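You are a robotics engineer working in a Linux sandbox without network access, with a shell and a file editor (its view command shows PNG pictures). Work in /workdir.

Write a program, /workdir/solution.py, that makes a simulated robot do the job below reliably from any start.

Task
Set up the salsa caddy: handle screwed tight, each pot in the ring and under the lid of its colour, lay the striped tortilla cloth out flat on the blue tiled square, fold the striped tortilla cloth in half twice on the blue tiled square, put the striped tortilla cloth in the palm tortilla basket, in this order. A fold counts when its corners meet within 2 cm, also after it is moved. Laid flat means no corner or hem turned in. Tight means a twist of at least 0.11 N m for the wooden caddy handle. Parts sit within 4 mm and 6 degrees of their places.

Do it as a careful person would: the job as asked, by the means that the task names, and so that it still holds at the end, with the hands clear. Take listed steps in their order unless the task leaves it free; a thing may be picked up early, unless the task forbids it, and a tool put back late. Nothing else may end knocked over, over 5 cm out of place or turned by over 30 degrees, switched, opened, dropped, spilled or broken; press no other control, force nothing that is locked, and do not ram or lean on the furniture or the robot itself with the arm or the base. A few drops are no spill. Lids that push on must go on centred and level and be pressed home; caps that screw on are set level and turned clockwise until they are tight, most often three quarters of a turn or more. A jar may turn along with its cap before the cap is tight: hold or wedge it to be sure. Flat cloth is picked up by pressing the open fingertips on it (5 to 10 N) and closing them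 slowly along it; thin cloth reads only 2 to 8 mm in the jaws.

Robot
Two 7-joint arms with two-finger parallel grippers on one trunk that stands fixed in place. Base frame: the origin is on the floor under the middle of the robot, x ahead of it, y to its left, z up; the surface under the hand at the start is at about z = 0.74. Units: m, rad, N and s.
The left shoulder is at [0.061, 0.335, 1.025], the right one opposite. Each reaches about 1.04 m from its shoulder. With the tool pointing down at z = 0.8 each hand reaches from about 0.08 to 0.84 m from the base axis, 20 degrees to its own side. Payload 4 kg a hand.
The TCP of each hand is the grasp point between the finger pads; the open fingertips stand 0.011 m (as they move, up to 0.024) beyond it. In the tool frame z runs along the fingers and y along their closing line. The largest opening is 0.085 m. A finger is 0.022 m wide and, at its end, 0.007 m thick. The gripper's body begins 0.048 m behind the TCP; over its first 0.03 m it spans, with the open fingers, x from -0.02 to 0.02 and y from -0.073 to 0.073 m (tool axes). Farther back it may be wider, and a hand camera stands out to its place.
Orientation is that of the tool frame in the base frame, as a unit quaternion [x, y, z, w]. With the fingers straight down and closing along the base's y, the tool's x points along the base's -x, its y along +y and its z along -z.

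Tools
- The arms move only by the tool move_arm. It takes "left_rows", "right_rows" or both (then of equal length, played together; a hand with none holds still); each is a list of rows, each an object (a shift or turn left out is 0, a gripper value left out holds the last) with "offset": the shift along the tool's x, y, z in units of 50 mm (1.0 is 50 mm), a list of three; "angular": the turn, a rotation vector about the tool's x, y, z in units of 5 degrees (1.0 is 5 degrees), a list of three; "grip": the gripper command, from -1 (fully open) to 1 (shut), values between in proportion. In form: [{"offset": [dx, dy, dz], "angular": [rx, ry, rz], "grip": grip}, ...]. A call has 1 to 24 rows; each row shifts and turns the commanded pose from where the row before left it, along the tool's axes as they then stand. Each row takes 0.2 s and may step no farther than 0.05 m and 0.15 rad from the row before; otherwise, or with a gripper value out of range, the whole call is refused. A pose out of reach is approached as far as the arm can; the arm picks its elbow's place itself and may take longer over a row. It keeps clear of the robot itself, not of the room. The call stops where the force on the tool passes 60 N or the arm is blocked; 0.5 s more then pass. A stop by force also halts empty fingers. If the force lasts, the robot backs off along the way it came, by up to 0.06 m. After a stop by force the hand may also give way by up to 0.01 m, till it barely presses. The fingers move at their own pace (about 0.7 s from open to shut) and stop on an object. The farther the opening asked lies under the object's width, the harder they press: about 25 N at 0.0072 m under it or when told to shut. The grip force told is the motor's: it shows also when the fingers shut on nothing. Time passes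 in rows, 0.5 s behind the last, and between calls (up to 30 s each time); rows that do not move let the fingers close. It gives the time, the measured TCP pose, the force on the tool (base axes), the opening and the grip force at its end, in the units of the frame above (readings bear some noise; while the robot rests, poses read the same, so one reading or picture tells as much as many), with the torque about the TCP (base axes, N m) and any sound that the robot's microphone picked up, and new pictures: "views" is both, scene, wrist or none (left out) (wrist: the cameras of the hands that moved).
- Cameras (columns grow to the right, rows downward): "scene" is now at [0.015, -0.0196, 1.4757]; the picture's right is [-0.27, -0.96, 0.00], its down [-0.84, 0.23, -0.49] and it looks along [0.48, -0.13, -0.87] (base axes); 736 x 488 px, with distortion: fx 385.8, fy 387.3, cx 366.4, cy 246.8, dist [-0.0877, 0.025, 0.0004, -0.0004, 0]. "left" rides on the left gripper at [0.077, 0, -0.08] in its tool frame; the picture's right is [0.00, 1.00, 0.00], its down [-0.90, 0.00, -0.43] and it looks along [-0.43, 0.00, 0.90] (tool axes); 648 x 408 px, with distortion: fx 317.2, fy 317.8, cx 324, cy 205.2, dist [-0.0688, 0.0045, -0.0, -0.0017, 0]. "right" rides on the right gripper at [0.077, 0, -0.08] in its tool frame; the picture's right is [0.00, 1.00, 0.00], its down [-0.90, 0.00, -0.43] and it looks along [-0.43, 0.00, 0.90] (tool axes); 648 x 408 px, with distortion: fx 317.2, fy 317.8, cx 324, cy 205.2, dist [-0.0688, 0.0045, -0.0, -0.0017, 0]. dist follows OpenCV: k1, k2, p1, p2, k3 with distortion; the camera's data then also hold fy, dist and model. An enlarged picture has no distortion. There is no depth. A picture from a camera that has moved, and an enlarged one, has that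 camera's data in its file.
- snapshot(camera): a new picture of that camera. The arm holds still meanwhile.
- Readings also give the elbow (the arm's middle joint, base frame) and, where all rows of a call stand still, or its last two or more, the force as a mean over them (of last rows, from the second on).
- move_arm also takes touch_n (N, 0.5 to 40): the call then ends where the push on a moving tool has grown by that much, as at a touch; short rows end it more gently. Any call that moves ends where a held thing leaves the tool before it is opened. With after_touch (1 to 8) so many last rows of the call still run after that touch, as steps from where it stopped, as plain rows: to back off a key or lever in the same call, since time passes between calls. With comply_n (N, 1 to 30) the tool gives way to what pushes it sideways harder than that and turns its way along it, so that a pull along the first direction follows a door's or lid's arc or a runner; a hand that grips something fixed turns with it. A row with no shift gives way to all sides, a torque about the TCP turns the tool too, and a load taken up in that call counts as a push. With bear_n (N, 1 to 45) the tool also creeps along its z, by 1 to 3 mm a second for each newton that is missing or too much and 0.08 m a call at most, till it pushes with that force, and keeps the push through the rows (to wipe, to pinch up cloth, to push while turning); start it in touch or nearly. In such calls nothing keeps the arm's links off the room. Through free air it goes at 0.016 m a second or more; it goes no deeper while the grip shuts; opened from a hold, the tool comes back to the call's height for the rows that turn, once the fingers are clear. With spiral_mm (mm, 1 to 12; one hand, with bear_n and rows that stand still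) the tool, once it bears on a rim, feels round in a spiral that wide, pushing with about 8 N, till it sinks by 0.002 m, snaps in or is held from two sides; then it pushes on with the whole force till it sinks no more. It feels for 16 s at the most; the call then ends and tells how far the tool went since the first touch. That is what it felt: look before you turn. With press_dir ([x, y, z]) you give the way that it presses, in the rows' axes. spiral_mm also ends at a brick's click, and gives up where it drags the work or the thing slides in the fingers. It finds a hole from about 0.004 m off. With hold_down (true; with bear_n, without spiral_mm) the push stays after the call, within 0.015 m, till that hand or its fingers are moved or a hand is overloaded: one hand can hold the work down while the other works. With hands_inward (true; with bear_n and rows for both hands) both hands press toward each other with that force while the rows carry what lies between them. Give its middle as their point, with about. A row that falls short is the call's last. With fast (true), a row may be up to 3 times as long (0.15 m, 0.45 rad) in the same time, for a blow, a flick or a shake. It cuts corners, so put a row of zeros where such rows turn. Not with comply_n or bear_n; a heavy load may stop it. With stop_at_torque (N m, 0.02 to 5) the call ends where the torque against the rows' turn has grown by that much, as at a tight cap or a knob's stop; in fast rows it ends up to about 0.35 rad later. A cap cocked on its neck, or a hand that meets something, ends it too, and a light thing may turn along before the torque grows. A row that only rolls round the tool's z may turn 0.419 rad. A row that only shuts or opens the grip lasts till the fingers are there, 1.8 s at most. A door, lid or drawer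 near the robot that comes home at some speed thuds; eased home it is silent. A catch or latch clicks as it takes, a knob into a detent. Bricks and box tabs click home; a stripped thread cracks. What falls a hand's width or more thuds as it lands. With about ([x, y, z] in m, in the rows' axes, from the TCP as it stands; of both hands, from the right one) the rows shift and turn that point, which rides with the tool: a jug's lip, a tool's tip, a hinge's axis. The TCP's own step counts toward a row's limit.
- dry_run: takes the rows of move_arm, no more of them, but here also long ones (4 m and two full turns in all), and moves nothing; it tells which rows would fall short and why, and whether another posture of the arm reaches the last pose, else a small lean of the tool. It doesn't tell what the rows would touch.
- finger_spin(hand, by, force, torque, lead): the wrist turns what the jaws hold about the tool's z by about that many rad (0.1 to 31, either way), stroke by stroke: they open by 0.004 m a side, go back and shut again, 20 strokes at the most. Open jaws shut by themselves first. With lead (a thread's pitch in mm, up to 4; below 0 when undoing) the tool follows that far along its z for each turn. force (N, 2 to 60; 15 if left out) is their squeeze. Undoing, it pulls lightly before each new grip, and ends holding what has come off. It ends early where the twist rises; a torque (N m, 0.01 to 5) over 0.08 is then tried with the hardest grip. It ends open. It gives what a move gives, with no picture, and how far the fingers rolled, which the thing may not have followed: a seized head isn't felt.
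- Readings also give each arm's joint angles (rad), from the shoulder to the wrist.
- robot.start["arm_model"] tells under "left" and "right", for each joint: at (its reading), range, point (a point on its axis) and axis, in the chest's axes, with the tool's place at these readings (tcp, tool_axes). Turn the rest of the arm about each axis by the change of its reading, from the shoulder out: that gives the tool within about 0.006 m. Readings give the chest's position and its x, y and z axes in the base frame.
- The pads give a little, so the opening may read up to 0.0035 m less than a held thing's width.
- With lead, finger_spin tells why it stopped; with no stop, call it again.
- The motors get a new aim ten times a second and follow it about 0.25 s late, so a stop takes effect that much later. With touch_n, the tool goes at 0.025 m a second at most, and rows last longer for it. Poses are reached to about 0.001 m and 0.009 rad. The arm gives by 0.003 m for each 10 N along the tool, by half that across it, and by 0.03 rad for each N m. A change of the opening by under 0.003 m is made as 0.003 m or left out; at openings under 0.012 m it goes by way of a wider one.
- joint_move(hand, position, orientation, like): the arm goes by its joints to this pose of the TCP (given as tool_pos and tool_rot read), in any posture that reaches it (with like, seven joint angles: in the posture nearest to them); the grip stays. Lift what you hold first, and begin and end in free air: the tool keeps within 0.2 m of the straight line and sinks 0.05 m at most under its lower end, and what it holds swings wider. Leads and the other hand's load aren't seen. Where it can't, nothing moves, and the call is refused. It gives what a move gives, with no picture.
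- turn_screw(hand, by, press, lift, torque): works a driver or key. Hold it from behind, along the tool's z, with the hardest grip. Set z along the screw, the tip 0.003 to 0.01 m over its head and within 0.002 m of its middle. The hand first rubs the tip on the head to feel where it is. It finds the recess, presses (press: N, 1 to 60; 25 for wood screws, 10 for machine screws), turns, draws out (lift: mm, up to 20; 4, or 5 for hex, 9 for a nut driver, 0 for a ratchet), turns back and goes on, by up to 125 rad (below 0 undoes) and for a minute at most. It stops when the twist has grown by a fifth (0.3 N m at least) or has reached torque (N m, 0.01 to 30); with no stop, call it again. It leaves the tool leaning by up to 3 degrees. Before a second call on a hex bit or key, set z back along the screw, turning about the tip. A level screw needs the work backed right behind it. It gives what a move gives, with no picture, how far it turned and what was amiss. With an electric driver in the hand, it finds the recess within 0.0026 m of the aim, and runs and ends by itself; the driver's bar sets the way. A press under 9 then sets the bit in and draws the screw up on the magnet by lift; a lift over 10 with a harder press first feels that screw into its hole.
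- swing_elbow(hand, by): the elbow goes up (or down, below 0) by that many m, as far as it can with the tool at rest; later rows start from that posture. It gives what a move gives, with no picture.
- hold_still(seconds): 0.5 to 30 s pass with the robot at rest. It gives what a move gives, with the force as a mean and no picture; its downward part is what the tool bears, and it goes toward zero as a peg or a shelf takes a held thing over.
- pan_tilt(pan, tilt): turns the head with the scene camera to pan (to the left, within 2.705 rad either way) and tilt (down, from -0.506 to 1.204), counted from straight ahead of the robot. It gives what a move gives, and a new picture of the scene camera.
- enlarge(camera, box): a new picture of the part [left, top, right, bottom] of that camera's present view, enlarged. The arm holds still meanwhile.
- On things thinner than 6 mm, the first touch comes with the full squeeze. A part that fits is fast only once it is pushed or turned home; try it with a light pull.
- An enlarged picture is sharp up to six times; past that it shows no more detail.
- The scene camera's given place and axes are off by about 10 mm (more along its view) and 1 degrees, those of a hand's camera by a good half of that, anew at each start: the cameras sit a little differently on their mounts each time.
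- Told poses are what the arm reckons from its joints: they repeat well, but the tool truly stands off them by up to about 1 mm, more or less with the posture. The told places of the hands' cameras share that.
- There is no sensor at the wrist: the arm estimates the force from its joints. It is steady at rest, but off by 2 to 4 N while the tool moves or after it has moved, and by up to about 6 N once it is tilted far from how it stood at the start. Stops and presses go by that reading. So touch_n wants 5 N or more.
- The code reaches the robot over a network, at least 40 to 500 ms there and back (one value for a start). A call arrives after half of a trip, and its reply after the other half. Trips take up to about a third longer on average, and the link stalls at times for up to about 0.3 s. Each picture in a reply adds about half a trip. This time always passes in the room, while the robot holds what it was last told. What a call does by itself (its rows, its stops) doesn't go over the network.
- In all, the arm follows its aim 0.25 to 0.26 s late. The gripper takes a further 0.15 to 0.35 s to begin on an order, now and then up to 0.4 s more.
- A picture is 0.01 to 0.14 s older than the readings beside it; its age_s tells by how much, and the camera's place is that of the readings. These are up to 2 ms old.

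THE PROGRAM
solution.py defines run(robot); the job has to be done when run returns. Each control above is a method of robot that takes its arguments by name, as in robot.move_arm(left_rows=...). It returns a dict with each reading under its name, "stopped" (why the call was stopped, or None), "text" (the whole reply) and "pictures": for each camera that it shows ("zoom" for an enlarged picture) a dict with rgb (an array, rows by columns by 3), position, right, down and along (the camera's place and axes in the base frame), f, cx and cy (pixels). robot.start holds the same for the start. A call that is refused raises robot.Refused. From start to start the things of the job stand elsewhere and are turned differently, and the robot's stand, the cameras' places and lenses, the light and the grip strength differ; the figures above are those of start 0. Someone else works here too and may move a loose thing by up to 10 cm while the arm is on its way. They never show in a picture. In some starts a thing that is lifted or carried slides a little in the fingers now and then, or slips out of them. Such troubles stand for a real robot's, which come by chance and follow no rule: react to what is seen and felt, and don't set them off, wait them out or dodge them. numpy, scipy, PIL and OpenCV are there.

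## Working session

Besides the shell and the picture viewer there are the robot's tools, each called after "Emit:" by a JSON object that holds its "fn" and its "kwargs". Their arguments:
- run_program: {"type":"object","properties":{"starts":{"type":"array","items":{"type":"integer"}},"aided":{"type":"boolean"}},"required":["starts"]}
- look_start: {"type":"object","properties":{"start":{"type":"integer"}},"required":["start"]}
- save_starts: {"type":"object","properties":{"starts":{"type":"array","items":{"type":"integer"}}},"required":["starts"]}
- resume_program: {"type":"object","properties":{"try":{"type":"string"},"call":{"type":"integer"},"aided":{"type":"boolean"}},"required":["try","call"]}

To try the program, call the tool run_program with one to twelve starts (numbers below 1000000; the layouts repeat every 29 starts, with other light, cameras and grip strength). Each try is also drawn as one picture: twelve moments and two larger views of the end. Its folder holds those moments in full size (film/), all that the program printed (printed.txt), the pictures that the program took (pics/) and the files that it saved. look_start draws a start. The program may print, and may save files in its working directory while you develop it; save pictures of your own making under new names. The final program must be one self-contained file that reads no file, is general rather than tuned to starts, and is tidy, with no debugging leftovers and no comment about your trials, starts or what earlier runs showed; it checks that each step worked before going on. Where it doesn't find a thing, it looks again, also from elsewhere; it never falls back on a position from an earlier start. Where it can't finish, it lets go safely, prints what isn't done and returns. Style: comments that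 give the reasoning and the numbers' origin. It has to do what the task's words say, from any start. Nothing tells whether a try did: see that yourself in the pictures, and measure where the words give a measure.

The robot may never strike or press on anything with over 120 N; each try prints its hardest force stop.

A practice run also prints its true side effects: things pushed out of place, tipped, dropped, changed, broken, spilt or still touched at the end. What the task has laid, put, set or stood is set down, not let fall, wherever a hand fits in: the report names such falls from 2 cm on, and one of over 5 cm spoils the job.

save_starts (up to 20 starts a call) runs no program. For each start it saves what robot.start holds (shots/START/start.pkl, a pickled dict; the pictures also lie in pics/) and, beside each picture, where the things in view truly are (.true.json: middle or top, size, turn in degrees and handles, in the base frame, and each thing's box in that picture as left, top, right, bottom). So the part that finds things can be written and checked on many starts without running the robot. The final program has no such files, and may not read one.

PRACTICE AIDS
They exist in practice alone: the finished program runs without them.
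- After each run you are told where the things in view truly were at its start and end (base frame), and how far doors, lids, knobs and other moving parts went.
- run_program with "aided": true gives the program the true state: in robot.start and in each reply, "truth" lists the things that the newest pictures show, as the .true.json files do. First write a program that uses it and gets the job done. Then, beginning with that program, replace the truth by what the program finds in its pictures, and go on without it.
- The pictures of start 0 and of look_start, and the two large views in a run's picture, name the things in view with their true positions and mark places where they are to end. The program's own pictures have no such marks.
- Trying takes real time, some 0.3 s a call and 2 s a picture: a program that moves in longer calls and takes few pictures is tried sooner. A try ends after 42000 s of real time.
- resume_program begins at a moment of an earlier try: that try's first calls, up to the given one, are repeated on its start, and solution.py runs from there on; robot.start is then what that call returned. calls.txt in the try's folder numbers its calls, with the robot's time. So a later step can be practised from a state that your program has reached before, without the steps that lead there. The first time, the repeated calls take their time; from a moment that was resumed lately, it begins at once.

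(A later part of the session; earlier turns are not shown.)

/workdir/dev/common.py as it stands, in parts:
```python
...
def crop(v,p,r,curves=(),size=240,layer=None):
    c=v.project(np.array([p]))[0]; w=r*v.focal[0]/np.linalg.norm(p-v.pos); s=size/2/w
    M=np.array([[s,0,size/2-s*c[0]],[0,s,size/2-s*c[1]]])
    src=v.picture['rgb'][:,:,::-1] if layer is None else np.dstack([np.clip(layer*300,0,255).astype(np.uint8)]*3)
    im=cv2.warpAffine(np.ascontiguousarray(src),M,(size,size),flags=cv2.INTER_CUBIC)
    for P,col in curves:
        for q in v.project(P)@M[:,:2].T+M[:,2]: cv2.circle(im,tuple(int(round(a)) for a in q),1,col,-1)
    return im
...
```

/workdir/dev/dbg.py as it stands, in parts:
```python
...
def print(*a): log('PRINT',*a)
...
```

```bash
cd /workdir/dev; sed -n 60,130p ../runs/079_start177/out.txt | cut -c1-210; ls ../runs/079_start177 ../runs/079_start177/pics | head -60
```

```text
  #55 move_arm t=107.1 real=140  r[2] p=[0.6506, -0.3467, 0.8855] F=[0.2, -1.6, 5.9] Mz=0.11 o=0.0277 g=44.2 q7=0.159 e=[0.3631, -0.2979, 1.315]  
  #56 move_arm t=108.5 real=142 {'touch_n': 6} r[10] p=[0.6526, -0.3466, 0.8846] F=[-0.1, -1.4, -1.2] Mz=0.04 o=0.0277 g=44.7 q7=0.157 e=[0.3631, -0.2979, 1.315] stopped in row 4 (right hand): the force on the 
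NOTE seat brown handle [0.0009 0.0016] 0.0226
  #57 move_arm t=109.3 real=143  r[1] p=[0.653, -0.3466, 0.8973] F=[0.1, -0.9, -1.3] Mz=-0.04 o=0.0277 g=45.2 q7=0.152 e=[0.359, -0.298, 1.3191]  
  #58 move_arm t=110.4 real=145  r[2] p=[0.6499, -0.3458, 0.8849] F=[1.3, -0.2, 5.9] Mz=0.05 o=0.0277 g=45.1 q7=0.157 e=[0.362, -0.2979, 1.3162]  
  #59 move_arm t=111.9 real=147 {'touch_n': 6} r[10] p=[0.6517, -0.3458, 0.884] F=[-0.5, -0.1, -0.3] Mz=-0.09 o=0.0277 g=44.9 q7=0.155 e=[0.362, -0.2979, 1.3162] stopped in row 4 (right hand): the force on the 
NOTE seat brown handle [-0.0009  0.0016] 0.022
  #60 move_arm t=112.8 real=148  r[1] p=[0.6511, -0.346, 0.8965] F=[-0.4, -0.7, -1.8] Mz=-0.01 o=0.0277 g=44.6 q7=0.152 e=[0.358, -0.299, 1.3199]  
  #61 move_arm t=113.8 real=150  r[2] p=[0.6495, -0.3472, 0.8843] F=[1.5, -1.2, 4.4] Mz=0.07 o=0.0277 g=44.8 q7=0.161 e=[0.363, -0.3009, 1.3149]  
  #62 move_arm t=115.1 real=152 {'touch_n': 6} r[10] p=[0.6492, -0.3473, 0.8843] F=[0.3, -1.5, -0.5] Mz=0.08 o=0.0277 g=44.7 q7=0.161 e=[0.3622, -0.301, 1.3161] stopped in row 3 (right hand): the force on the t
NOTE seat brown handle [-0.0018  0.    ] 0.0223
  #63 move_arm t=116.0 real=154  r[1] p=[0.6482, -0.3469, 0.8974] F=[-0.4, -1.3, -2.0] Mz=-0.01 o=0.0277 g=44.8 q7=0.155 e=[0.3589, -0.3011, 1.3201]  
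  #64 move_arm t=117.1 real=156  r[2] p=[0.6492, -0.3487, 0.8843] F=[0.3, -0.5, 5.9] Mz=0.0 o=0.0277 g=45.2 q7=0.155 e=[0.361, -0.3022, 1.3169]  
  #65 move_arm t=118.6 real=159 {'touch_n': 6} r[10] p=[0.6518, -0.3491, 0.8838] F=[0.9, -0.3, 0.1] Mz=0.01 o=0.0277 g=45.1 q7=0.154 e=[0.3619, -0.3019, 1.317] stopped in row 4 (right hand): the force on the to
NOTE seat brown handle [-0.0009 -0.0016] 0.0218
  #66 move_arm t=119.5 real=160  r[1] p=[0.6513, -0.3488, 0.8954] F=[1.7, -0.8, -1.7] Mz=-0.1 o=0.0277 g=44.5 q7=0.15 e=[0.358, -0.3018, 1.3202]  
  #67 move_arm t=120.6 real=162  r[2] p=[0.6513, -0.3485, 0.8843] F=[1.9, -0.2, 4.7] Mz=-0.04 o=0.0277 g=44.4 q7=0.159 e=[0.3649, -0.303, 1.314]  
  #68 move_arm t=122.0 real=164 {'touch_n': 6} r[10] p=[0.652, -0.3484, 0.8839] F=[2.1, 0.2, -0.9] Mz=0.04 o=0.0277 g=44.5 q7=0.154 e=[0.3631, -0.3021, 1.3151] stopped in row 4 (right hand): the force on the to
NOTE seat brown handle [ 0.0009 -0.0016] 0.0219
  #69 move_arm t=122.8 real=166  r[1] p=[0.6503, -0.3486, 0.8955] F=[0.9, -0.1, -2.4] Mz=0.05 o=0.0277 g=45.1 q7=0.148 e=[0.3609, -0.3031, 1.318]  
  #70 move_arm t=123.9 real=167  r[2] p=[0.6531, -0.347, 0.8835] F=[0.5, -1.0, 3.3] Mz=0.0 o=0.0277 g=44.6 q7=0.147 e=[0.366, -0.302, 1.312]  
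  #71 move_arm t=125.3 real=169 {'touch_n': 6} r[10] p=[0.654, -0.3474, 0.8832] F=[2.2, -0.6, 0.7] Mz=0.1 o=0.0277 g=44.9 q7=0.15 e=[0.3649, -0.3031, 1.3139] stopped in row 4 (right hand): the force on the tool
NOTE seat brown handle [0.0033 0.    ] 0.0212
  #72 move_arm t=126.2 real=170  r[1] p=[0.6521, -0.3471, 0.895] F=[1.0, 0.1, -1.2] Mz=0.03 o=0.0277 g=44.3 q7=0.145 e=[0.3612, -0.303, 1.318]  
  #73 move_arm t=127.3 real=172  r[2] p=[0.6528, -0.3454, 0.8837] F=[1.6, 0.0, 5.1] Mz=0.09 o=0.0277 g=44.8 q7=0.143 e=[0.364, -0.301, 1.3138]  
  #74 move_arm t=128.8 real=173 {'touch_n': 6} r[10] p=[0.6557, -0.3458, 0.8827] F=[0.7, -0.1, 0.1] Mz=0.02 o=0.0277 g=45.1 q7=0.145 e=[0.367, -0.3031, 1.3111] stopped in row 4 (right hand): the force on the to
NOTE seat brown handle [0.0029 0.0016] 0.0207
  #75 move_arm t=129.6 real=175  r[1] p=[0.6551, -0.3458, 0.8951] F=[0.5, -0.7, -0.8] Mz=0.02 o=0.0277 g=44.3 q7=0.141 e=[0.3629, -0.3029, 1.3159]  
  #76 move_arm t=130.7 real=176  r[2] p=[0.6516, -0.3444, 0.8826] F=[0.7, -1.5, 3.5] Mz=0.09 o=0.0277 g=45.4 q7=0.143 e=[0.364, -0.302, 1.314]  
  #77 move_arm t=132.2 real=178 {'touch_n': 6} r[9] p=[0.6523, -0.3443, 0.8814] F=[0.8, -1.5, -1.7] Mz=-0.03 o=0.0277 g=44.9 q7=0.143 e=[0.364, -0.302, 1.314] stopped in row 4 (right hand): the force on the too
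NOTE seat brown handle [0.0017 0.0029] 0.0194
  #78 move_arm t=133.0 real=179  r[1] p=[0.6514, -0.3445, 0.8943] F=[0.8, -1.1, -1.3] Mz=-0.1 o=0.0277 g=45.2 q7=0.14 e=[0.3599, -0.3029, 1.3181]  
  #79 move_arm t=134.1 real=180  r[2] p=[0.6485, -0.343, 0.8795] F=[1.3, -0.1, 0.2] Mz=0.0 o=0.0277 g=44.9 q7=0.133 e=[0.363, -0.3008, 1.3159]  
  #80 move_arm t=136.2 real=183 {'touch_n': 6} r[8] p=[0.649, -0.3436, 0.8686] F=[1.1, -0.3, 0.2] Mz=-0.05 o=0.0277 g=45.5 q7=0.143 e=[0.3668, -0.3019, 1.311] stopped in row 7 (right hand): the force on the too
NOTE seat brown handle [0.     0.0033] 0.0066
  #81 move_arm t=137.4 real=185  r[1] p=[0.649, -0.3436, 0.8688] F=[1.2, -0.3, 0.4] Mz=-0.01 o=0.0501 g=0.1 q7=0.143 e=[0.3668, -0.3019, 1.311]  
  #82 move_arm t=139.3 real=187  r[5] p=[0.6491, -0.3435, 0.9401] F=[-0.5, 0.6, -1.7] Mz=0.08 o=0.0501 g=0.0 q7=0.122 e=[0.347, -0.305, 1.3311]  
  #83 move_arm t=141.9 real=189  r[9] p=[0.3785, -0.1196, 0.9734] F=[-0.2, -1.4, -1.2] Mz=0.0 o=0.0851 g=0.0 q7=-0.812 e=[0.0998, -0.2888, 1.442]  
  #84 snapshot right
  #85 move_arm t=144.6 real=192  r[5] p=[0.3604, -0.3201, 0.9728] F=[1.6, 0.4, -0.2] Mz=0.02 o=0.0851 g=0.0 q7=-0.15 e=[0.0229, -0.361, 1.4431]  
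  #86 snapshot right
  #87 move_arm t=146.8 real=195  r[5] p=[0.3795, -0.5197, 0.9732] F=[0.3, -0.6, -2.1] Mz=0.06 o=0.0851 g=0.1 q7=0.984 e=[0.122, -0.3251, 1.4411]  
  #88 snapshot right
  #89 move_arm t=149.4 real=198  r[5] p=[0.5784, -0.4589, 0.9735] F=[0.7, -0.6, -1.7] Mz=0.03 o=0.0851 g=0.1 q7=0.747 e=[0.2669, -0.2829, 1.388]  
  #90 snapshot right
  #91 move_arm t=152.1 real=201  r[4] p=[0.4906, -0.3183, 0.9739] F=[-0.2, -0.8, -1.0] Mz=0.11 o=0.0851 g=0.2 q7=0.337 e=[0.1491, -0.2501, 1.428]  
  #92 snapshot right
  #93 move_arm t=154.6 real=204  r[4] p=[0.5794, -0.1798, 0.9735] F=[0.1, -0.9, -1.0] Mz=0.02 o=0.0851 g=0.0 q7=0.094 e=[0.2081, -0.163, 1.382]  
  #94 snapshot right
  #95 joint_move t=163.4 real=217 {'hand': 'right'} r[0] p=[0.4602, -0.3996, 1.0495] F=[-0.4, 0.0, -1.4] Mz=0.09 o=0.0851 g=0.0 q7=0.176 e=[0.1579, -0.354, 1.4331]  
  #96 move_arm t=166.6 real=220  r[9] p=[0.5586, -0.0205, 1.0633] F=[0.7, -0.3, -0.9] Mz=0.12 o=0.0851 g=0.2 q7=-0.71 e=[0.243, -0.2219, 1.3881]  
  #97 snapshot right
  #98 move_arm t=169.3 real=223  r[5] p=[0.3595, -0.0193, 1.0634] F=[0.4, -1.7, -0.7] Mz=0.17 o=0.0851 g=0.0 q7=-1.051 e=[0.1211, -0.2779, 1.438]  
  #99 snapshot right
  #100 move_arm t=171.2 real=226  r[5] p=[0.4099, -0.2202, 1.0631] F=[-0.2, -0.2, -1.2] Mz=0.01 o=0.0851 g=0.1 q7=-0.414 e=[0.0529, -0.3392, 1.4452]  
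  #101 snapshot right
  #102 move_arm t=173.2 real=228  r[5] p=[0.3389, -0.4192, 1.0642] F=[1.3, -0.4, -1.4] Mz=0.09 o=0.0851 g=0.0 q7=0.264 e=[-0.0381, -0.355, 1.4331]  
  #103 snapshot right
  #104 move_arm t=175.9 real=231  r[5] p=[0.4099, -0.6185, 1.0645] F=[0.9, -1.3, -0.9] Mz=0.09 o=0.0851 g=0.1 q7=1.098 e=[0.1741, -0.354, 1.429]  
  #105 snapshot right
  #106 move_arm t=177.8 real=233  r[5] p=[0.601, -0.5695, 1.0639] F=[-0.6, -1.6, -0.1] Mz=0.07 o=0.0851 g=0.1 q7=0.789 e=[0.2958, -0.354, 1.372]  
  #107 snapshot right
  #108 move_arm t=180.3 real=236  r[4] p=[0.6187, -0.401, 1.0627] F=[0.7, -0.7, -0.6] Mz=0.11 o=0.0851 g=0.1 q7=0.492 e=[0.259, -0.2669, 1.3899]  
  #109 snapshot right
  #110 move_arm t=182.4 real=238  r[4] p=[0.5996, -0.2383, 1.0639] F=[1.4, -1.5, -0.7] Mz=0.03 o=0.0851 g=0.1 q7=0.133 e=[0.2131, -0.2042, 1.3961]  
  #111 snapshot right
PRINT mount_handle: the handle was not seen standing
  #112 joint_move t=193.9 real=257 {'hand': 'right'} r[0] p=[0.4598, -0.4, 1.0498] F=[-0.4, 0.4, -1.3] Mz=-0.09 o=0.0851 g=0.1 q7=0.182 e=[0.1569, -0.3531, 1.434]  
  #113 move_arm t=196.0 real=259  r[7] p=[0.3795, -0.1189, 0.9726] F=[1.8, -1.0, -0.7] Mz=0.02 o=0.0851 g=0.0 q7=-0.929 e=[0.119, -0.3079, 1.441]  
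  #114 snapshot right
  #115 move_arm t=198.0 real=261  r[5] p=[0.3598, -0.3209, 0.9731] F=[0.3, -1.6, 0.3] Mz=0.19 o=0.0851 g=0.0 q7=-0.033 e=[0.0198, -0.3379, 1.444]  
../runs/079_start177:
cal.pkl
calls.txt
film
film.png
log.pkl
out.txt
pics
printed.txt
solution.py

../runs/079_start177/pics:
000_left.json
000_left.png
000_right.json
000_right.png
000_scene.json
000_scene.png
005_scene.json
005_scene.png
006_scene.json
006_scene.png
007_zoom.json
007_zoom.png
009_left.json
009_left.png
012_left.json
012_left.png
014_left.json
014_left.png
016_left.json
016_left.png
019_left.json
019_left.png
023_right.json
023_right.png
025_right.json
025_right.png
028_right.json
028_right.png
030_right.json
030_right.png
033_right.json
033_right.png
037_right.json
037_right.png
039_right.json
039_right.png
041_right.json
041_right.png
044_right.json
044_right.png
046_right.json
046_right.png
049_right.json
049_right.png
052_right.json
052_right.png
061_right.json
061_right.png
```

View /workdir/runs/079_start177/film.png

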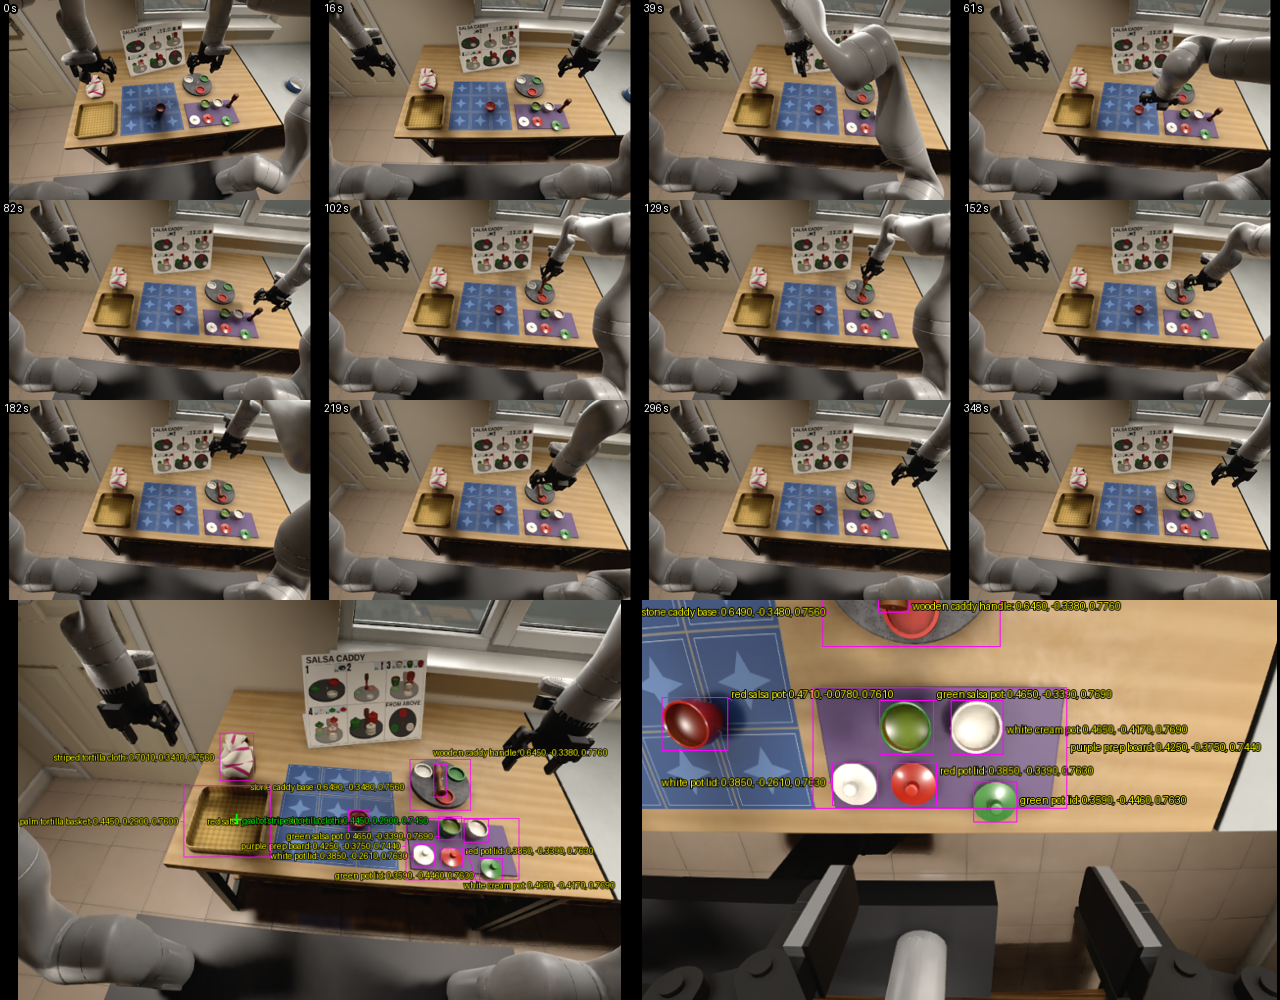

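```bash
cd /workdir/dev; ls ../runs/079_start177/pics | sed -n 56,70p; for s in 174 175 176 178 179 180 181 182 183 184 185; do grep -m3 -E "NOTE seat brown" ../runs/079_start$s/out.txt | tr '\n' ' '; echo; done; cat src/30_parts.py
```

```text
110_right.png
112_right.json
112_right.png
115_right.json
115_right.png
119_right.json
119_right.png
121_right.json
121_right.png
123_right.json
123_right.png
126_right.json
126_right.png
128_right.json
128_right.png
NOTE seat brown handle (0, 0) 0.0052 
NOTE seat brown handle (0, 0) 0.0066 
NOTE seat brown handle (0, 0) 0.0132 NOTE seat brown handle [0.0018 0.    ] 0.0041 
NOTE seat brown handle (0, 0) 0.006 
NOTE seat brown handle (0, 0) 0.0055 
NOTE seat brown handle (0, 0) 0.0084 
NOTE seat brown handle (0, 0) 0.0071 
NOTE seat brown handle (0, 0) 0.0052 
NOTE seat brown handle (0, 0) 0.0055 
NOTE seat brown handle (0, 0) 0.0057 
NOTE seat brown handle (0, 0) 0.0051 
# ---------------------------------------------------------------- seeing the caddy's parts

COLOURS = ("red", "green", "white")
RIM = 0.029                 # pots, lids and rings all have a rim of this radius, to 1 mm
BASE_RADIUS = 0.098
PLATE = 0.018               # thickness of the stone base
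# The circles (radius, height over the foot) that outline each part, measured in pictures. Of pots
# and rings only the top edge counts: their glazed walls mirror the table and have no clear outline.
PROFILE = {"pot": [(0.0286, 0.042)],
           "lid": [(0.0293, 0.008), (0.0293, 0.006), (0.007, 0.03)],
           "ring": [(0.0297, 0.012)],
           "handle": [(0.014, 0.0), (0.014, 0.112), (0.011, 0.12), (0.005, 0.124)]}
SEAT = {"ring": PLATE, "pot": PLATE, "lid": PLATE + 0.036}      # each foot's height; a lid's plug is 6 mm deep
RING_CIRCLE = 0.0643        # from the stud to the middle of each ring
BOARD = 0.008               # thickness of the prep board
UPRIGHT = (0.01, 0.01, 30, 1, 1)        # trust in a guess whose height and tilt are known


def tint(rgb, colour):
    """How strongly each pixel has a part's colour: 0.25 to 0.8 on the part, 0 on the table."""
    red, green, blue = np.moveaxis(rgb, -1, 0)
    if colour == "red":
        strength = red - np.maximum(green, blue) - np.abs(green - blue)
    elif colour == "green":
        strength = 2 * (green - np.maximum(0.85 * red, 1.2 * blue))
    elif colour == "white":
        strength = rgb.min(axis=-1) - 0.7 * np.ptp(rgb, axis=-1) - 0.15
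    elif colour == "grey":
        strength = 0.6 - 1.5 * np.ptp(rgb, axis=-1) / (rgb.max(axis=-1) + 0.05)
    else:       # brown: redder than the table, however dark, but yellower or darker than the red glaze
        redder = np.clip((0.75 * red - green) / (red + 0.1) * 6, 0, 0.7)
        strength = redder * np.clip((0.25 - tint(rgb, "red")) * 8, 0, 1) * (blue < green + 0.25 * (red - green))
    return np.maximum(strength, 0)


class Part:
    """A turned part: the middle of its foot and its axis. `support` is the share of its outline
    that the pictures bore out."""

    def __init__(self, kind, colour, foot, axis=UP, support=0.0):
        self.kind, self.colour, self.support = kind, colour, support
        self.foot, self.axis = np.array(foot, float), np.array(axis, float)

    def __str__(self):
        return f"{self.colour} {self.kind}"

    @property
    def tilt(self):
        return np.linalg.norm(swing(UP, self.axis))

    def at(self, height):
        return self.foot + height * self.axis

    def points(self):
        circle = OUTWARD @ turned(swing(UP, self.axis))[:, :2].T
        return np.concatenate([self.at(height) + radius * circle for radius, height in PROFILE[self.kind]])

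    def layer(self, view):
        """A picture in which this part is bright against what lies round it."""
        layer = tint(view.rgb, self.colour)
        if self.kind == "pot" and self.colour != "white":
            # Red salsa may reach the brim of either pot, and highlights on the brim have no colour.
            layer = np.maximum(layer, tint(view.rgb, "red")) + view.rgb[..., COLOURS.index(self.colour)] / 2
        return layer


OUTWARD = toward(np.arange(60) * 2 * np.pi / 60).T


def edges_near(view, layer, points, reach):
    """For each outward direction in the picture: which of the points lies farthest that way,
    the pixel within `reach` of it where the layer falls most steeply, and that pixel's weight
    (NaN where it can't be seen)."""
    pixels = view.project(points)
    farthest = np.argmax(pixels @ OUTWARD.T, axis=0)
    steps = np.arange(-reach - 1.5, reach + 1.6, 0.25)
    probes = pixels[farthest, None] + steps[:, None] * OUTWARD[:, None]
    fall = -ndimage.gaussian_filter1d(view.at_pixels(probes, layer), 3.5, axis=1, order=1, mode="nearest")
    best = (np.arange(len(OUTWARD)), np.argmax(fall * np.exp(-0.5 * (steps / reach) ** 4), axis=1))
    weight = np.where(view.shows(probes).all(axis=1), np.clip(fall[best] / 0.015, 0, 1), np.nan)
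    return farthest, probes[best], weight


def fit_part(views, guess, reaches=(0.007, 0.004, 0.003, 0.002), trust=(0.01, 0.01, 0.01, 0.002, 0.002)):
    """Fit a part's place and tilt to its outline in the views, searching ever closer. `trust`
    weighs the guess's x, y, z and two tilts against one point of the outline."""
    views = [view for view in views if view.shows(view.project(guess.points())).mean() > 0.4]
    if not views:
        return Part(guess.kind, guess.colour, guess.foot, guess.axis)
    layers = [guess.layer(view) for view in views]
    scales = [np.linalg.norm(guess.foot - view.pos) / view.focal[0] for view in views]      # m a pixel

    def part_of(x):
        return Part(guess.kind, guess.colour, x[:3], unit([x[3], x[4], 1]))

    def misfit(x):
        points = part_of(x).points()
        return np.concatenate([np.sum((view.project(points[farthest]) - found) * OUTWARD, axis=1) * scale
                               for view, scale, (farthest, found, _) in zip(views, scales, edges)])

    def robust_misfit(x):
        capped = np.tanh(misfit(x) * 3 / reach) * reach / 3
        return np.concatenate([np.nan_to_num(weight) * capped, (x - start) * trust])

    start = x = np.concatenate([guess.foot, guess.axis[:2] / guess.axis[2]])
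    for reach in reaches:
        edges = [edges_near(view, layer, part_of(x).points(), reach / scale)
                 for view, layer, scale in zip(views, layers, scales)]
        weight = np.concatenate([edge[2] for edge in edges])
        x = least_squares(robust_misfit, x, x_scale=[1, 1, 1, 30, 30], ftol=1e-3, method="lm").x
    part = part_of(x)
    part.support = np.nansum(weight * (np.abs(misfit(x)) < 0.001)) / max(np.isfinite(weight).sum(), 40)
    return part


def sweep(views, chart, colour, heights):
    """For each height, the mean over the views of a colour's strength on the chart."""
    layers = [tint(view.rgb, colour) for view in views]
    for height in heights:
        drawn = [view.draw(chart, height, layer) for view, layer in zip(views, layers)]
        count = sum(seen.astype(np.float32) for _, seen in drawn)
        yield sum(layer * seen for layer, seen in drawn) / np.maximum(count, 1.5)


def find_rims(views, chart, colour):
    """Centres of the rims of one colour on a chart, the clearest first. A rim stands still from
    view to view, and so stays sharp in their mean, only in the plane of its own height."""
    reach = int(RIM / chart.cell) + 4
    radius = np.hypot(*np.mgrid[-reach:reach + 1, -reach:reach + 1]) * chart.cell
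    inner, outer = np.abs(radius - RIM + 0.002) < 0.002, np.abs(radius - RIM - 0.0035) < 0.0025
    kernel = np.float32(inner / inner.sum() - outer / outer.sum())
    heights = np.arange(0.008, 0.07, 0.008)
    scores = [cv2.filter2D(np.minimum(mean, 0.6), -1, kernel) for mean in sweep(views, chart, colour, heights)]
    level, score = np.argmax(scores, axis=0), np.max(scores, axis=0)
    rims = []
    while len(rims) < 4 and score.max() > 0.1:      # true rims score 0.14 to 0.55
        peak = np.unravel_index(np.argmax(score), score.shape)
        rims.append(above(chart.xy[peak], heights[level[peak]]))
        score[np.linalg.norm(chart.xy - chart.xy[peak], axis=-1) < 1.7 * RIM] = 0
    return rims


def fit_leaning(views, kind, colour, rim):
    """The pot or lid that has this rim. It may lean on the board's edge, so leaning guesses are
    tried too unless the level one fits well."""
    best = None
    for lean in [(0, 0), *0.3 * OUTWARD[::10]]:
        axis = unit([*lean, 1])
        part = fit_part(views, Part(kind, colour, rim - PROFILE[kind][0][1] * axis, axis))
        best = part if best is None or part.support > best.support else best
        if best.support > 0.8:
            break
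    return best


def find_handle(views, chart):
    """The upright handle: the one place that is brown at every height, from every side."""
    score = np.mean(list(sweep(views, chart, "brown", (0.03, 0.06, 0.09, 0.12))), axis=0)
    score = cv2.GaussianBlur(score, (0, 0), 0.004 / chart.cell)
    return fit_part(views, Part("handle", "brown", above(chart.xy[np.unravel_index(np.argmax(score), score.shape)], BOARD)),
                    (0.012, 0.007, 0.004, 0.003, 0.002), (0.01, 0.01, 0.01, 1, 1))


def askew(part):
    """Whether a clearly seen pot or lid on the base misses the task's 4 mm and 6 degrees."""
    return part.support > 0.85 and (abs(part.foot[2] - TABLE - SEAT[part.kind]) > 0.004 or part.tilt > np.radians(6))


def evened(rings, colour):
    """The rings' places, with that of one colour reckoned from the other two."""
    first, second = (ring for other, ring in rings.items() if other != colour)
    normal = np.cross(unit(second - first), UP)
    return {**rings, colour: (first + second) / 2 + 1.5 * RING_CIRCLE * normal * np.sign(normal @ (rings[colour] - first))}


class Layout:
    """Where the caddy's parts are, from a set of views. By colour, `tops` holds the topmost part at
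    each ring and `rings` the middle of its floor; `loose` holds the other parts by (kind, colour).
    A lid on a pot has nearly the pot's outline, so `lidded` tells on which one was set."""

    def __init__(self, views, chart, lidded):
        rims = {colour: find_rims(views, chart, colour) for colour in COLOURS}
        # The base is where three rims, one of each colour, lie evenly round a middle.
        three = min(itertools.product(*rims.values()), key=unevenness, default=None)
        if three is None or unevenness(three) > 0.025:
            raise Trouble("the base's three rings were not seen")
        self.tops, self.loose = {}, {}
        for colour, on_base in zip(COLOURS, three):
            for rim in rims[colour]:
                if rim is not on_base:
                    part = fit_leaning(views, "pot" if rim[2] > TABLE + 0.03 else "lid", colour, rim)
                    # Salsa up to the brim of another pot looks like a red rim too.
                    filling = colour == "red" and any(dist(rim, other) < 0.01 for other in rims["green"] + rims["white"])
                    if part.support > 0.45 and not (filling and part.support < 0.8):
                        self.loose.setdefault((part.kind, colour), part)
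            kind = "ring" if on_base[2] < TABLE + 0.045 else "pot"      # their rims: 0.03 and 0.06 m high
            if kind == "pot" and colour in lidded and ("lid", colour) not in self.loose:
                kind = "lid"
            for later in list(SEAT)[list(SEAT).index(kind) + 1:]:
                if (later, colour) not in self.loose:
                    raise Trouble(f"the {colour} {later} was not seen")
            self.tops[colour] = (fit_part(views, Part(kind, colour, above(on_base, PLATE)), trust=UPRIGHT)
                                 if kind == "ring" else fit_leaning(views, kind, colour, on_base))
        self.handle = find_handle(views, chart)
        self.rings = {colour: above(top.at(PROFILE[top.kind][0][1]), PLATE) for colour, top in self.tops.items()}
        # A part that sits askew or off centre hides its ring: it is the one without which the
        # rings lie best round the handle.
        colour = max(COLOURS, key=lambda colour: askew(self.tops[colour])
                     - dist(sum(evened(self.rings, colour).values()) / 3, self.handle.foot))
        top = self.tops[colour]
        if top.kind != "ring" and (askew(top) or unevenness(self.rings.values()) > 0.006):
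            self.rings = evened(self.rings, colour)
            if top.support > 0.7:
                self.loose[top.kind, colour] = top
        self.stud = sum(self.rings.values()) / 3
        self.handle_on = dist(self.handle.foot, self.stud) < 0.008
        if not self.handle_on and self.handle.support < 0.3:
            raise Trouble("the handle was not seen standing")

    def obstacles(self, but):
        """(place, radius, height of the top) of the base and all pots and lids but one."""
        things = [(self.stud, BASE_RADIUS, PLATE + 0.014)]
        things += [(self.rings[colour], RIM, PLATE + 0.042) for colour, top in self.tops.items() if top.kind == "lid"]
        for part in [*self.tops.values(), *self.loose.values()]:
            if part is not but:
                top = part.points()[:, 2].max() - TABLE
                things.append((part.at(0.03), RIM if top > 0.04 else RIM / 2, top))    # a low lid: its knob
        return things


def unevenness(three):
    """How far three points are from lying as the base's rings do."""
    return max(abs(dist(a, b) - np.sqrt(3) * RING_CIRCLE) for a, b in itertools.combinations(three, 2))
```

```bash
cd /workdir/dev; grep -h "NOTE seat brown" ../runs/*/out.txt | awk '{print $NF}' | sort -n | awk '{printf "%d ", $1*1000+0.5}' | tr ' ' '\n' | uniq -c | tr '\n' ';'; echo; grep -c "NOTE seat brown" ../runs/*/out.txt | awk -F: '$2>1' | tr '\n' ' '; grep -l "NOTE seat brown" ../runs/*/out.txt | wc -l; sed -n 44,52p ../runs/079_start177/calls.txt | cut -c1-300
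```

```text
      2 4;      8 5;     10 6;      7 7;      1 8;      3 9;      1 10;      1 13;      2 14;      1 16;      1 17;      8 18;      3 19;      2 21;      4 22;      1 23;
../runs/050_start73/out.txt:3 ../runs/066_start106/out.txt:12 ../runs/066_start97/out.txt:3 ../runs/079_start176/out.txt:2 ../runs/079_start177/out.txt:11 29
44 89.2 s move_arm
45 90.6 s move_arm
46 96.3 s move_arm
47 99.1 s move_arm
48 99.3 s snapshot
49 100.5 s move_arm
50 101.9 s move_arm
51 102.8 s move_arm
52 103.9 s move_arm
```

```bash
cd /workdir/dev; ls ../runs/079_start177/pics | grep png | tr '\n' ' ' | cut -c1-700; echo; ls ../runs/079_start178/pics | grep png | tr '\n' ' ' | cut -c1-600; echo;  grep -E -B3 -A1 "NOTE seat brown" ../runs/066_start106/out.txt | grep -E "NOTE seat|touch_n" | cut -c1-130; grep -E -B8  "NOTE seat brown" ../runs/066_start106/out.txt | head -8 | cut -c1-150;  grep -E "NOTE seat brown" ../runs/066_start97/out.txt ../runs/050_start73/out.txt
```

```text
000_left.png 000_right.png 000_scene.png 005_scene.png 006_scene.png 007_zoom.png 009_left.png 012_left.png 014_left.png 016_left.png 019_left.png 023_right.png 025_right.png 028_right.png 030_right.png 033_right.png 037_right.png 039_right.png 041_right.png 044_right.png 046_right.png 049_right.png 052_right.png 061_right.png 103_right.png 106_right.png 108_right.png 110_right.png 112_right.png 115_right.png 119_right.png 121_right.png 123_right.png 126_right.png 128_right.png 130_right.png 132_right.png 135_right.png 139_right.png 141_right.png 143_right.png 145_right.png 148_right.png 150_right.png 152_right.png 154_right.png 157_right.png 159_right.png 161_right.png 163_right.png 165_rig

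000_left.png 000_right.png 000_scene.png 005_scene.png 006_scene.png 007_zoom.png 009_left.png 012_left.png 014_left.png 016_left.png 019_left.png 023_right.png 025_right.png 028_right.png 030_right.png 033_right.png 037_right.png 039_right.png 041_right.png 044_right.png 046_right.png 048_right.png 052_right.png 061_right.png 068_right.png 071_right.png 073_right.png 076_right.png 078_right.png 080_right.png 083_right.png 095_right.png 097_right.png 100_right.png 102_right.png 104_right.png 106_right.png 109_right.png 115_right.png 124_right.png 127_right.png 129_right.png 131_right.png 133_r

  #51 move_arm t=102.4 real=128 {'touch_n': 6} r[9] p=[0.5549, -0.2581, 0.8729] F=[-0.3, -0.2, -0.1] Mz=0.07 o=0.0276 g=34.5 q7=-0
NOTE seat brown handle (0, 0) 0.0099
  #54 move_arm t=105.3 real=132 {'touch_n': 6} r[9] p=[0.5559, -0.2584, 0.8813] F=[1.6, 0.4, -1.2] Mz=0.01 o=0.0276 g=34.8 q7=-0.0
NOTE seat brown handle [0.0018 0.    ] 0.0183
  #57 move_arm t=108.7 real=137 {'touch_n': 6} r[9] p=[0.5529, -0.2577, 0.8721] F=[-2.4, -1.0, -0.3] Mz=0.2 o=0.0276 g=35.4 q7=-0.
NOTE seat brown handle [0.0009 0.0016] 0.0091
  #60 move_arm t=113.4 real=143 {'touch_n': 6} r[9] p=[0.5533, -0.256, 0.8722] F=[0.7, 0.6, 1.3] Mz=0.1 o=0.0276 g=35.2 q7=-0.04 e
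NOTE seat brown handle [-0.0009  0.0016] 0.0092
  #63 move_arm t=116.3 real=147 {'touch_n': 6} r[9] p=[0.5532, -0.2584, 0.8812] F=[0.4, 0.1, -1.0] Mz=0.22 o=0.0276 g=34.4 q7=-0.0
NOTE seat brown handle [-0.0018  0.    ] 0.0182
  #66 move_arm t=119.2 real=151 {'touch_n': 6} r[9] p=[0.5535, -0.2597, 0.881] F=[0.0, 0.3, -1.3] Mz=0.16 o=0.0276 g=34.3 q7=-0.04
NOTE seat brown handle [-0.0009 -0.0016] 0.018
  #69 move_arm t=122.0 real=155 {'touch_n': 6} r[9] p=[0.5555, -0.26, 0.881] F=[0.7, 1.0, 0.6] Mz=0.19 o=0.0276 g=34.8 q7=-0.023 e
NOTE seat brown handle [ 0.0009 -0.0016] 0.018
  #72 move_arm t=124.9 real=159 {'touch_n': 6} r[9] p=[0.557, -0.2582, 0.881] F=[0.5, -0.5, -0.6] Mz=0.0 o=0.0276 g=34.9 q7=-0.033
NOTE seat brown handle [0.0033 0.    ] 0.018
  #75 move_arm t=127.8 real=163 {'touch_n': 6} r[8] p=[0.5579, -0.2566, 0.8807] F=[0.6, -1.1, -0.3] Mz=0.09 o=0.0276 g=35.1 q7=-0.
NOTE seat brown handle [0.0029 0.0016] 0.0177
  #78 move_arm t=130.8 real=167 {'touch_n': 6} r[9] p=[0.5563, -0.2553, 0.8807] F=[0.7, -0.5, -0.1] Mz=0.01 o=0.0276 g=34.9 q7=-0.
NOTE seat brown handle [0.0017 0.0029] 0.0177
  #81 move_arm t=133.6 real=171 {'touch_n': 6} r[8] p=[0.5536, -0.2541, 0.881] F=[1.1, 1.5, 0.7] Mz=0.13 o=0.0276 g=35.1 q7=-0.042
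NOTE seat brown handle [0.     0.0033] 0.018
  #84 move_arm t=136.8 real=175 {'touch_n': 6} r[8] p=[0.5502, -0.2565, 0.8717] F=[-1.8, -0.8, -0.4] Mz=0.2 o=0.0276 g=34.6 q7=-0.
NOTE seat brown handle [-0.0016  0.0029] 0.0087
  #45 move_arm t=91.1 real=113  r[4] p=[0.3552, -0.4452, 0.8533] F=[1.5, 0.5, 0.4] Mz=0.15 o=0.028 g=35.0 q7=0.047 e=[0.1921, -0.3751, 1.4218]  
  #46 move_arm t=92.5 real=114  r[4] p=[0.355, -0.4458, 0.8726] F=[0.1, 0.2, -1.9] Mz=0.0 o=0.0276 g=34.8 q7=0.056 e=[0.1741, -0.3708, 1.4281]  
  #47 move_arm t=97.9 real=121  r[24] p=[0.5316, -0.2778, 0.8938] F=[0.9, 0.6, -1.6] Mz=0.21 o=0.0276 g=35.0 q7=-0.052 e=[0.2771, -0.3199, 1.3849]  
  #48 move_arm t=99.4 real=123  r[5] p=[0.5529, -0.2571, 0.8931] F=[0.0, 0.8, -1.4] Mz=0.1 o=0.0276 g=34.4 q7=-0.038 e=[0.2941, -0.311, 1.374]  
  #49 snapshot right
NOTE base 26 32
  #50 move_arm t=100.7 real=125  r[2] p=[0.5549, -0.2592, 0.8816] F=[0.0, 0.8, -0.4] Mz=0.29 o=0.0276 g=34.6 q7=-0.028 e=[0.2999, -0.3131, 1.37]  
  #51 move_arm t=102.4 real=128 {'touch_n': 6} r[9] p=[0.5549, -0.2581, 0.8729] F=[-0.3, -0.2, -0.1] Mz=0.07 o=0.0276 g=34.5 q7=-0.033 e=[0.3051, -0.3
../runs/066_start97/out.txt:NOTE seat brown handle (0, 0) 0.0142
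../runs/066_start97/out.txt:NOTE seat brown handle [0.0018 0.    ] 0.0139
../runs/066_start97/out.txt:NOTE seat brown handle [0.0009 0.0016] 0.0053
../runs/050_start73/out.txt:NOTE seat brown handle (0, 0) 0.0165
../runs/050_start73/out.txt:NOTE seat brown handle [0.0018 0.    ] 0.0159
../runs/050_start73/out.txt:NOTE seat brown handle [0.0009 0.0016] 0.0074
```

```bash
cd /workdir; python3 -c "
from PIL import Image
import glob
fs=['runs/079_start177/pics/061_right.png','runs/079_start178/pics/061_right.png','runs/079_start177/film/'+sorted(__import__('os').listdir('runs/079_start177/film'))[5], 'runs/079_start177/film/'+sorted(__import__('os').listdir('runs/079_start177/film'))[6]]
print(fs)
W=Image.new('RGB',(1296,408+430))
for i,f in enumerate(fs):
    im=Image.open(f).convert('RGB')
    if i>=2:
        w,h=im.size; im=im.crop((int(w*.5),int(h*.15),int(w*.85),int(h*.55))).resize((648,430))
    W.paste(im,((i%2)*648,(i//2)*408))
W.save('view/a.png')
"
```

```text
['runs/079_start177/pics/061_right.png', 'runs/079_start178/pics/061_right.png', 'runs/079_start177/film/05_102s.png', 'runs/079_start177/film/06_129s.png']
```

View /workdir/view/a.png

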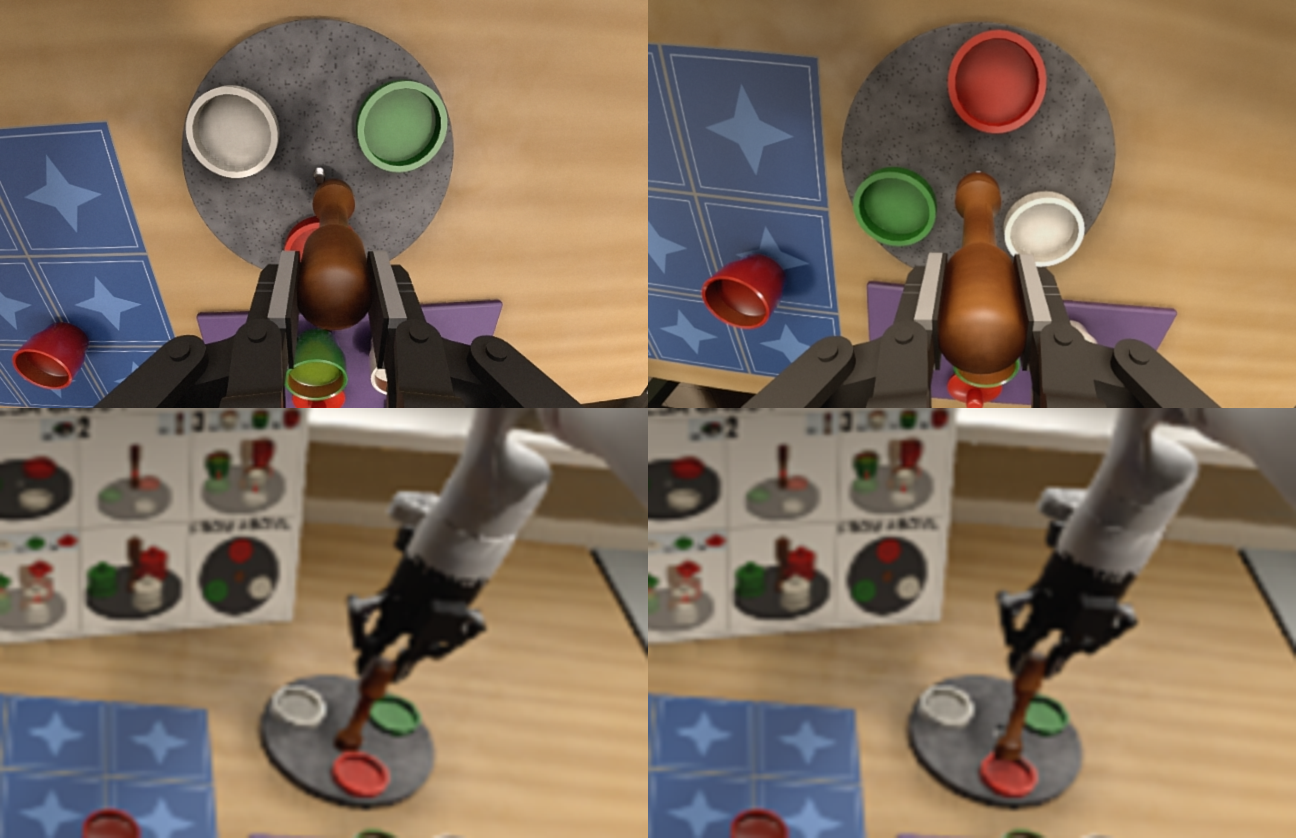

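```bash
cd /workdir/dev; cat ed.py; cat folds.py hang.py; cat dbg.py | head -150
```

```text
def sub(f,a,b,n=1):
    p='/workdir/dev/'+(f if '/' in f or not f[0].isdigit() else 'src/'+f); s=open(p).read()
    assert s.count(a)>=1,('missing',f,a[:60])
    assert n!=1 or s.count(a)==1,('many',f,a[:60])
    open(p,'w').write(s.replace(a,b))
def between(f,a,b,new):
    p='/workdir/dev/'+(f if '/' in f or not f[0].isdigit() else 'src/'+f); s=open(p).read()
    i=s.index(a); j=s.index(b,i+1) if b else len(s)
    open(p,'w').write(s[:i]+new+s[j:])
"""corners by layer: a far left, b far right, c near right, d near left of the flat cloth"""
import sys,glob,re,numpy as np
f=lambda v:'(%3d,%3d)'%tuple(np.round(v[:2]))
for r in sys.argv[1:]:
  for run in sorted(glob.glob('/workdir/runs/'+r)):
    prev=None;pin=[];line='';order=None
    for l in open(run+'/out.txt'):
        if l.startswith('NOTE lifted'): pin=[round(x*1e3,1) for x in eval(re.search(r'\[.*?\]',l).group(0))]
        if l.startswith('NOTE look'):
            m=re.search(r'([\d.]+) (\[\[.*\]\])',l)
            if not m: continue
            o,c=float(m.group(1)),np.array(eval(m.group(2)))
            st=0 if o>.93 else 1 if .44<o<.58 and prev==0 else 2 if .2<o<.36 and prev==1 else 3 if prev==2 and c[:,1].mean()>200 else None
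            if st==0:
                if line: print(line); line=''
                order=[np.argmax(c[:,:2]@d) for d in ((1,1),(1,-1),(-1,-1),(-1,1))]; flat=c[order]
            elif st:
                c=c[order]; D=np.linalg.norm(c[:,None]-c,axis=2)
                if st==1: line=run.split('/')[-1].replace('_start',':').ljust(8)+'z%2d F1 %2d a-b%s d-c%s'%(flat[:,2].max(),max(D[0,1],D[2,3]),f(c[0]-c[1]),f(c[3]-c[2]))
                else: line+=' | %s %3d a-b%s d-c%s ab-cd%s'%('F2' if st==2 else 'B',D.max(),f(c[0]-c[1]),f(c[3]-c[2]),f((c[0]+c[1]-c[2]-c[3])/2))+(' %s'%pin if st==2 else '')
            prev=st
    if line: print(line)
"""per-layer corners (a b c d) before, at pinch (shift), hanging, laid for fold N"""
import sys,glob,re,numpy as np
N=int(sys.argv[1])
f=lambda c:' '.join('(%4d,%4d,%2d)'%tuple(np.round(v)) for v in c)
for r in sys.argv[2:]:
  for run in sorted(glob.glob('/workdir/runs/'+r)):
    prev=None;P=[];O=[];order=None;np_=0
    for l in open(run+'/out.txt'):
        if l.startswith(('NOTE lifted','NOTE pinch')): O.append([round(x*1e3,1) for x in eval(re.search(r'\[.*?\]',l).group(0))])
        if l.startswith('PEEK'): P.append(np.array(eval(l[5:]))); np_+=1
        if l.startswith('NOTE look'):
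            m=re.search(r'([\d.]+) (\[\[.*\]\])',l)
            if not m: continue
            o,c=float(m.group(1)),np.array(eval(m.group(2)))
            st=0 if o>.93 else prev+1 if P and prev is not None else None
            if st==0: order=[np.argmax(c[:,:2]@d) for d in ((1,1),(1,-1),(-1,-1),(-1,1))]
            elif st==N:
                D=np.linalg.norm(c[order][:,None]-c[order],axis=2)
                print(run.split('/')[-1],'look',l.split()[2],'peeks',np_-2,'gap %.0f'%(D.max() if N>1 else max(D[0,1],D[2,3])),O)
                print('   was ',f(last[order]))
                if len(P)>0: print('   pin ',f((P[0]-last)[order]))
                if len(P)>1: print('   hang',f(P[1][order]))
                print('   laid',f(c[order]))
            prev=st;P=[];O=[];last=c
# ---- debug wrapper (development only)
import time as _time, pickle as _pickle, builtins as _b, traceback as _tb
np.set_printoptions(precision=4,suppress=True,linewidth=200)
TRUTH={}; REAL=5000
def log(*a):
    with open('out.txt','a') as f: _b.print(*a,file=f)
_call=Rig.call
_n=[0]; _t0=_time.time()
def _note(r,name,args):
    for x in r.get('truth') or []: TRUTH[x['name']]=x
    with open('log.pkl','ab') as f:
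        _pickle.dump((_n[0],name,{k:v for k,v in r.items() if k!='pictures'}),f)
def _dcall(self,control,**k):
    if _time.time()-_t0>REAL: raise TimeoutError()
    try: r=_call(self,control,**k)
    except Trouble as e:
        log('   REFUSED',control,e); raise
    _n[0]+=1
    _note(r,control,k)
    if 'left_tool_pos' in r and control not in('snapshot','enlarge'):
        hs=[h for h in HANDS if h+'_rows' in k or k.get('hand')==h]
        extra=[l for l in r['text'].split('\n') if not l.startswith(('left_','right_','chest','head','clock','truth','stopped','left joints allow','right joints allow'))]
        opts={a:b for a,b in k.items() if not a.endswith('_rows') and a not in('position','orientation','like')}
        log(f"  #{_n[0]} {control} t={r['clock']} real={_time.time()-_t0:.0f}",opts or '',*[f"{h[0]}[{len(k.get(h+'_rows',()))}] p={r[h+'_tool_pos']} F={r[h+'_ft_force']} Mz={r[h+'_moment'][2]} o={r[h+'_opening']} g={r[h+'_finger_force']} q7={r[h+'_joint angles'][6]} e={r[h+'_elbow']}" for h in hs],r['stopped'] or '',extra or '')
    else: log(f"  #{_n[0]} {control}",k.get('camera',''))
    return r
Rig.call=_dcall
_init=Rig.__init__
def _dinit(self,robot):
    _init(self,robot); _note(robot.start,'start',{})
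Rig.__init__=_dinit
def keep(name,obj): _pickle.dump(obj,open(name+'.pkl','wb'))
NAME={'red pot':'red salsa pot','green pot':'green salsa pot','white pot':'white cream pot','red lid':'red pot lid','green lid':'green pot lid','white lid':'white pot lid','brown handle':'wooden caddy handle'}
HALF={'pot':.021,'lid':.015,'handle':.062}
def perr(p):
    t=TRUTH.get(NAME.get(str(p)))
    s=f"{p} s{p.support:.2f} t{np.degrees(p.tilt):.0f}"
    return s+(f"/{t['tilt']} e{((p.at(HALF[p.kind])-t['centre'])*1e3).round(1)}" if t else f" {p.foot}")
def note(tag,*a):
    log('NOTE',tag,*[perr(x) if isinstance(x,Part) and tag!='seat' else (round(float(x),4) if isinstance(x,(float,np.floating)) else x) for x in a])
def print(*a): log('PRINT',*a)
_lay=Layout.__init__
def _dlay(self,*a):
    _lay(self,*a); t=TRUTH.get('stone caddy base')
    log('NOTE layout stud',((self.stud-t['centre'])[:2]*1e3).round(1) if t else self.stud,' | '.join(perr(t) if t.kind!='ring' else '%.2f'%t.support for t in self.tops.values()),'H %.2f'%self.handle.support,'loose',*['%s%s%.2f'%(p.colour[0],p.kind[0],p.support) for p in self.loose.values()])
Layout.__init__=_dlay
ROUNDS=13; _k=[0]; PEEK=False
def own(): return np.array(TRUTH['striped tortilla cloth']['own_corners'])
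def keep_look(view):
    _k[0]+=1; keep('look%02d'%_k[0],('' if view.camera=='scene' else '*',view.picture,TRUTH.get('striped tortilla cloth')))
def note_sheet(job,s):
    t=TRUTH.get('striped tortilla cloth')
    log('NOTE look',_k[0],'open %.2f sides %s blunt %s'%(s.open,(s.sides*1e3).round(),(s.blunt*1e3).round()) if s else None,*((t['lies_open'],(np.c_[job.square.local(own()),own()[:,2]-TABLE]*1000).round().astype(int).tolist()) if t else ()))
def peek(rig):
    if PEEK:
        rig.snap('left'); log('PEEK',((own()-TRUTH['blue tiled square'].get('top',TRUTH['blue tiled square'].get('centre')))*1000).round().astype(int).tolist())
```

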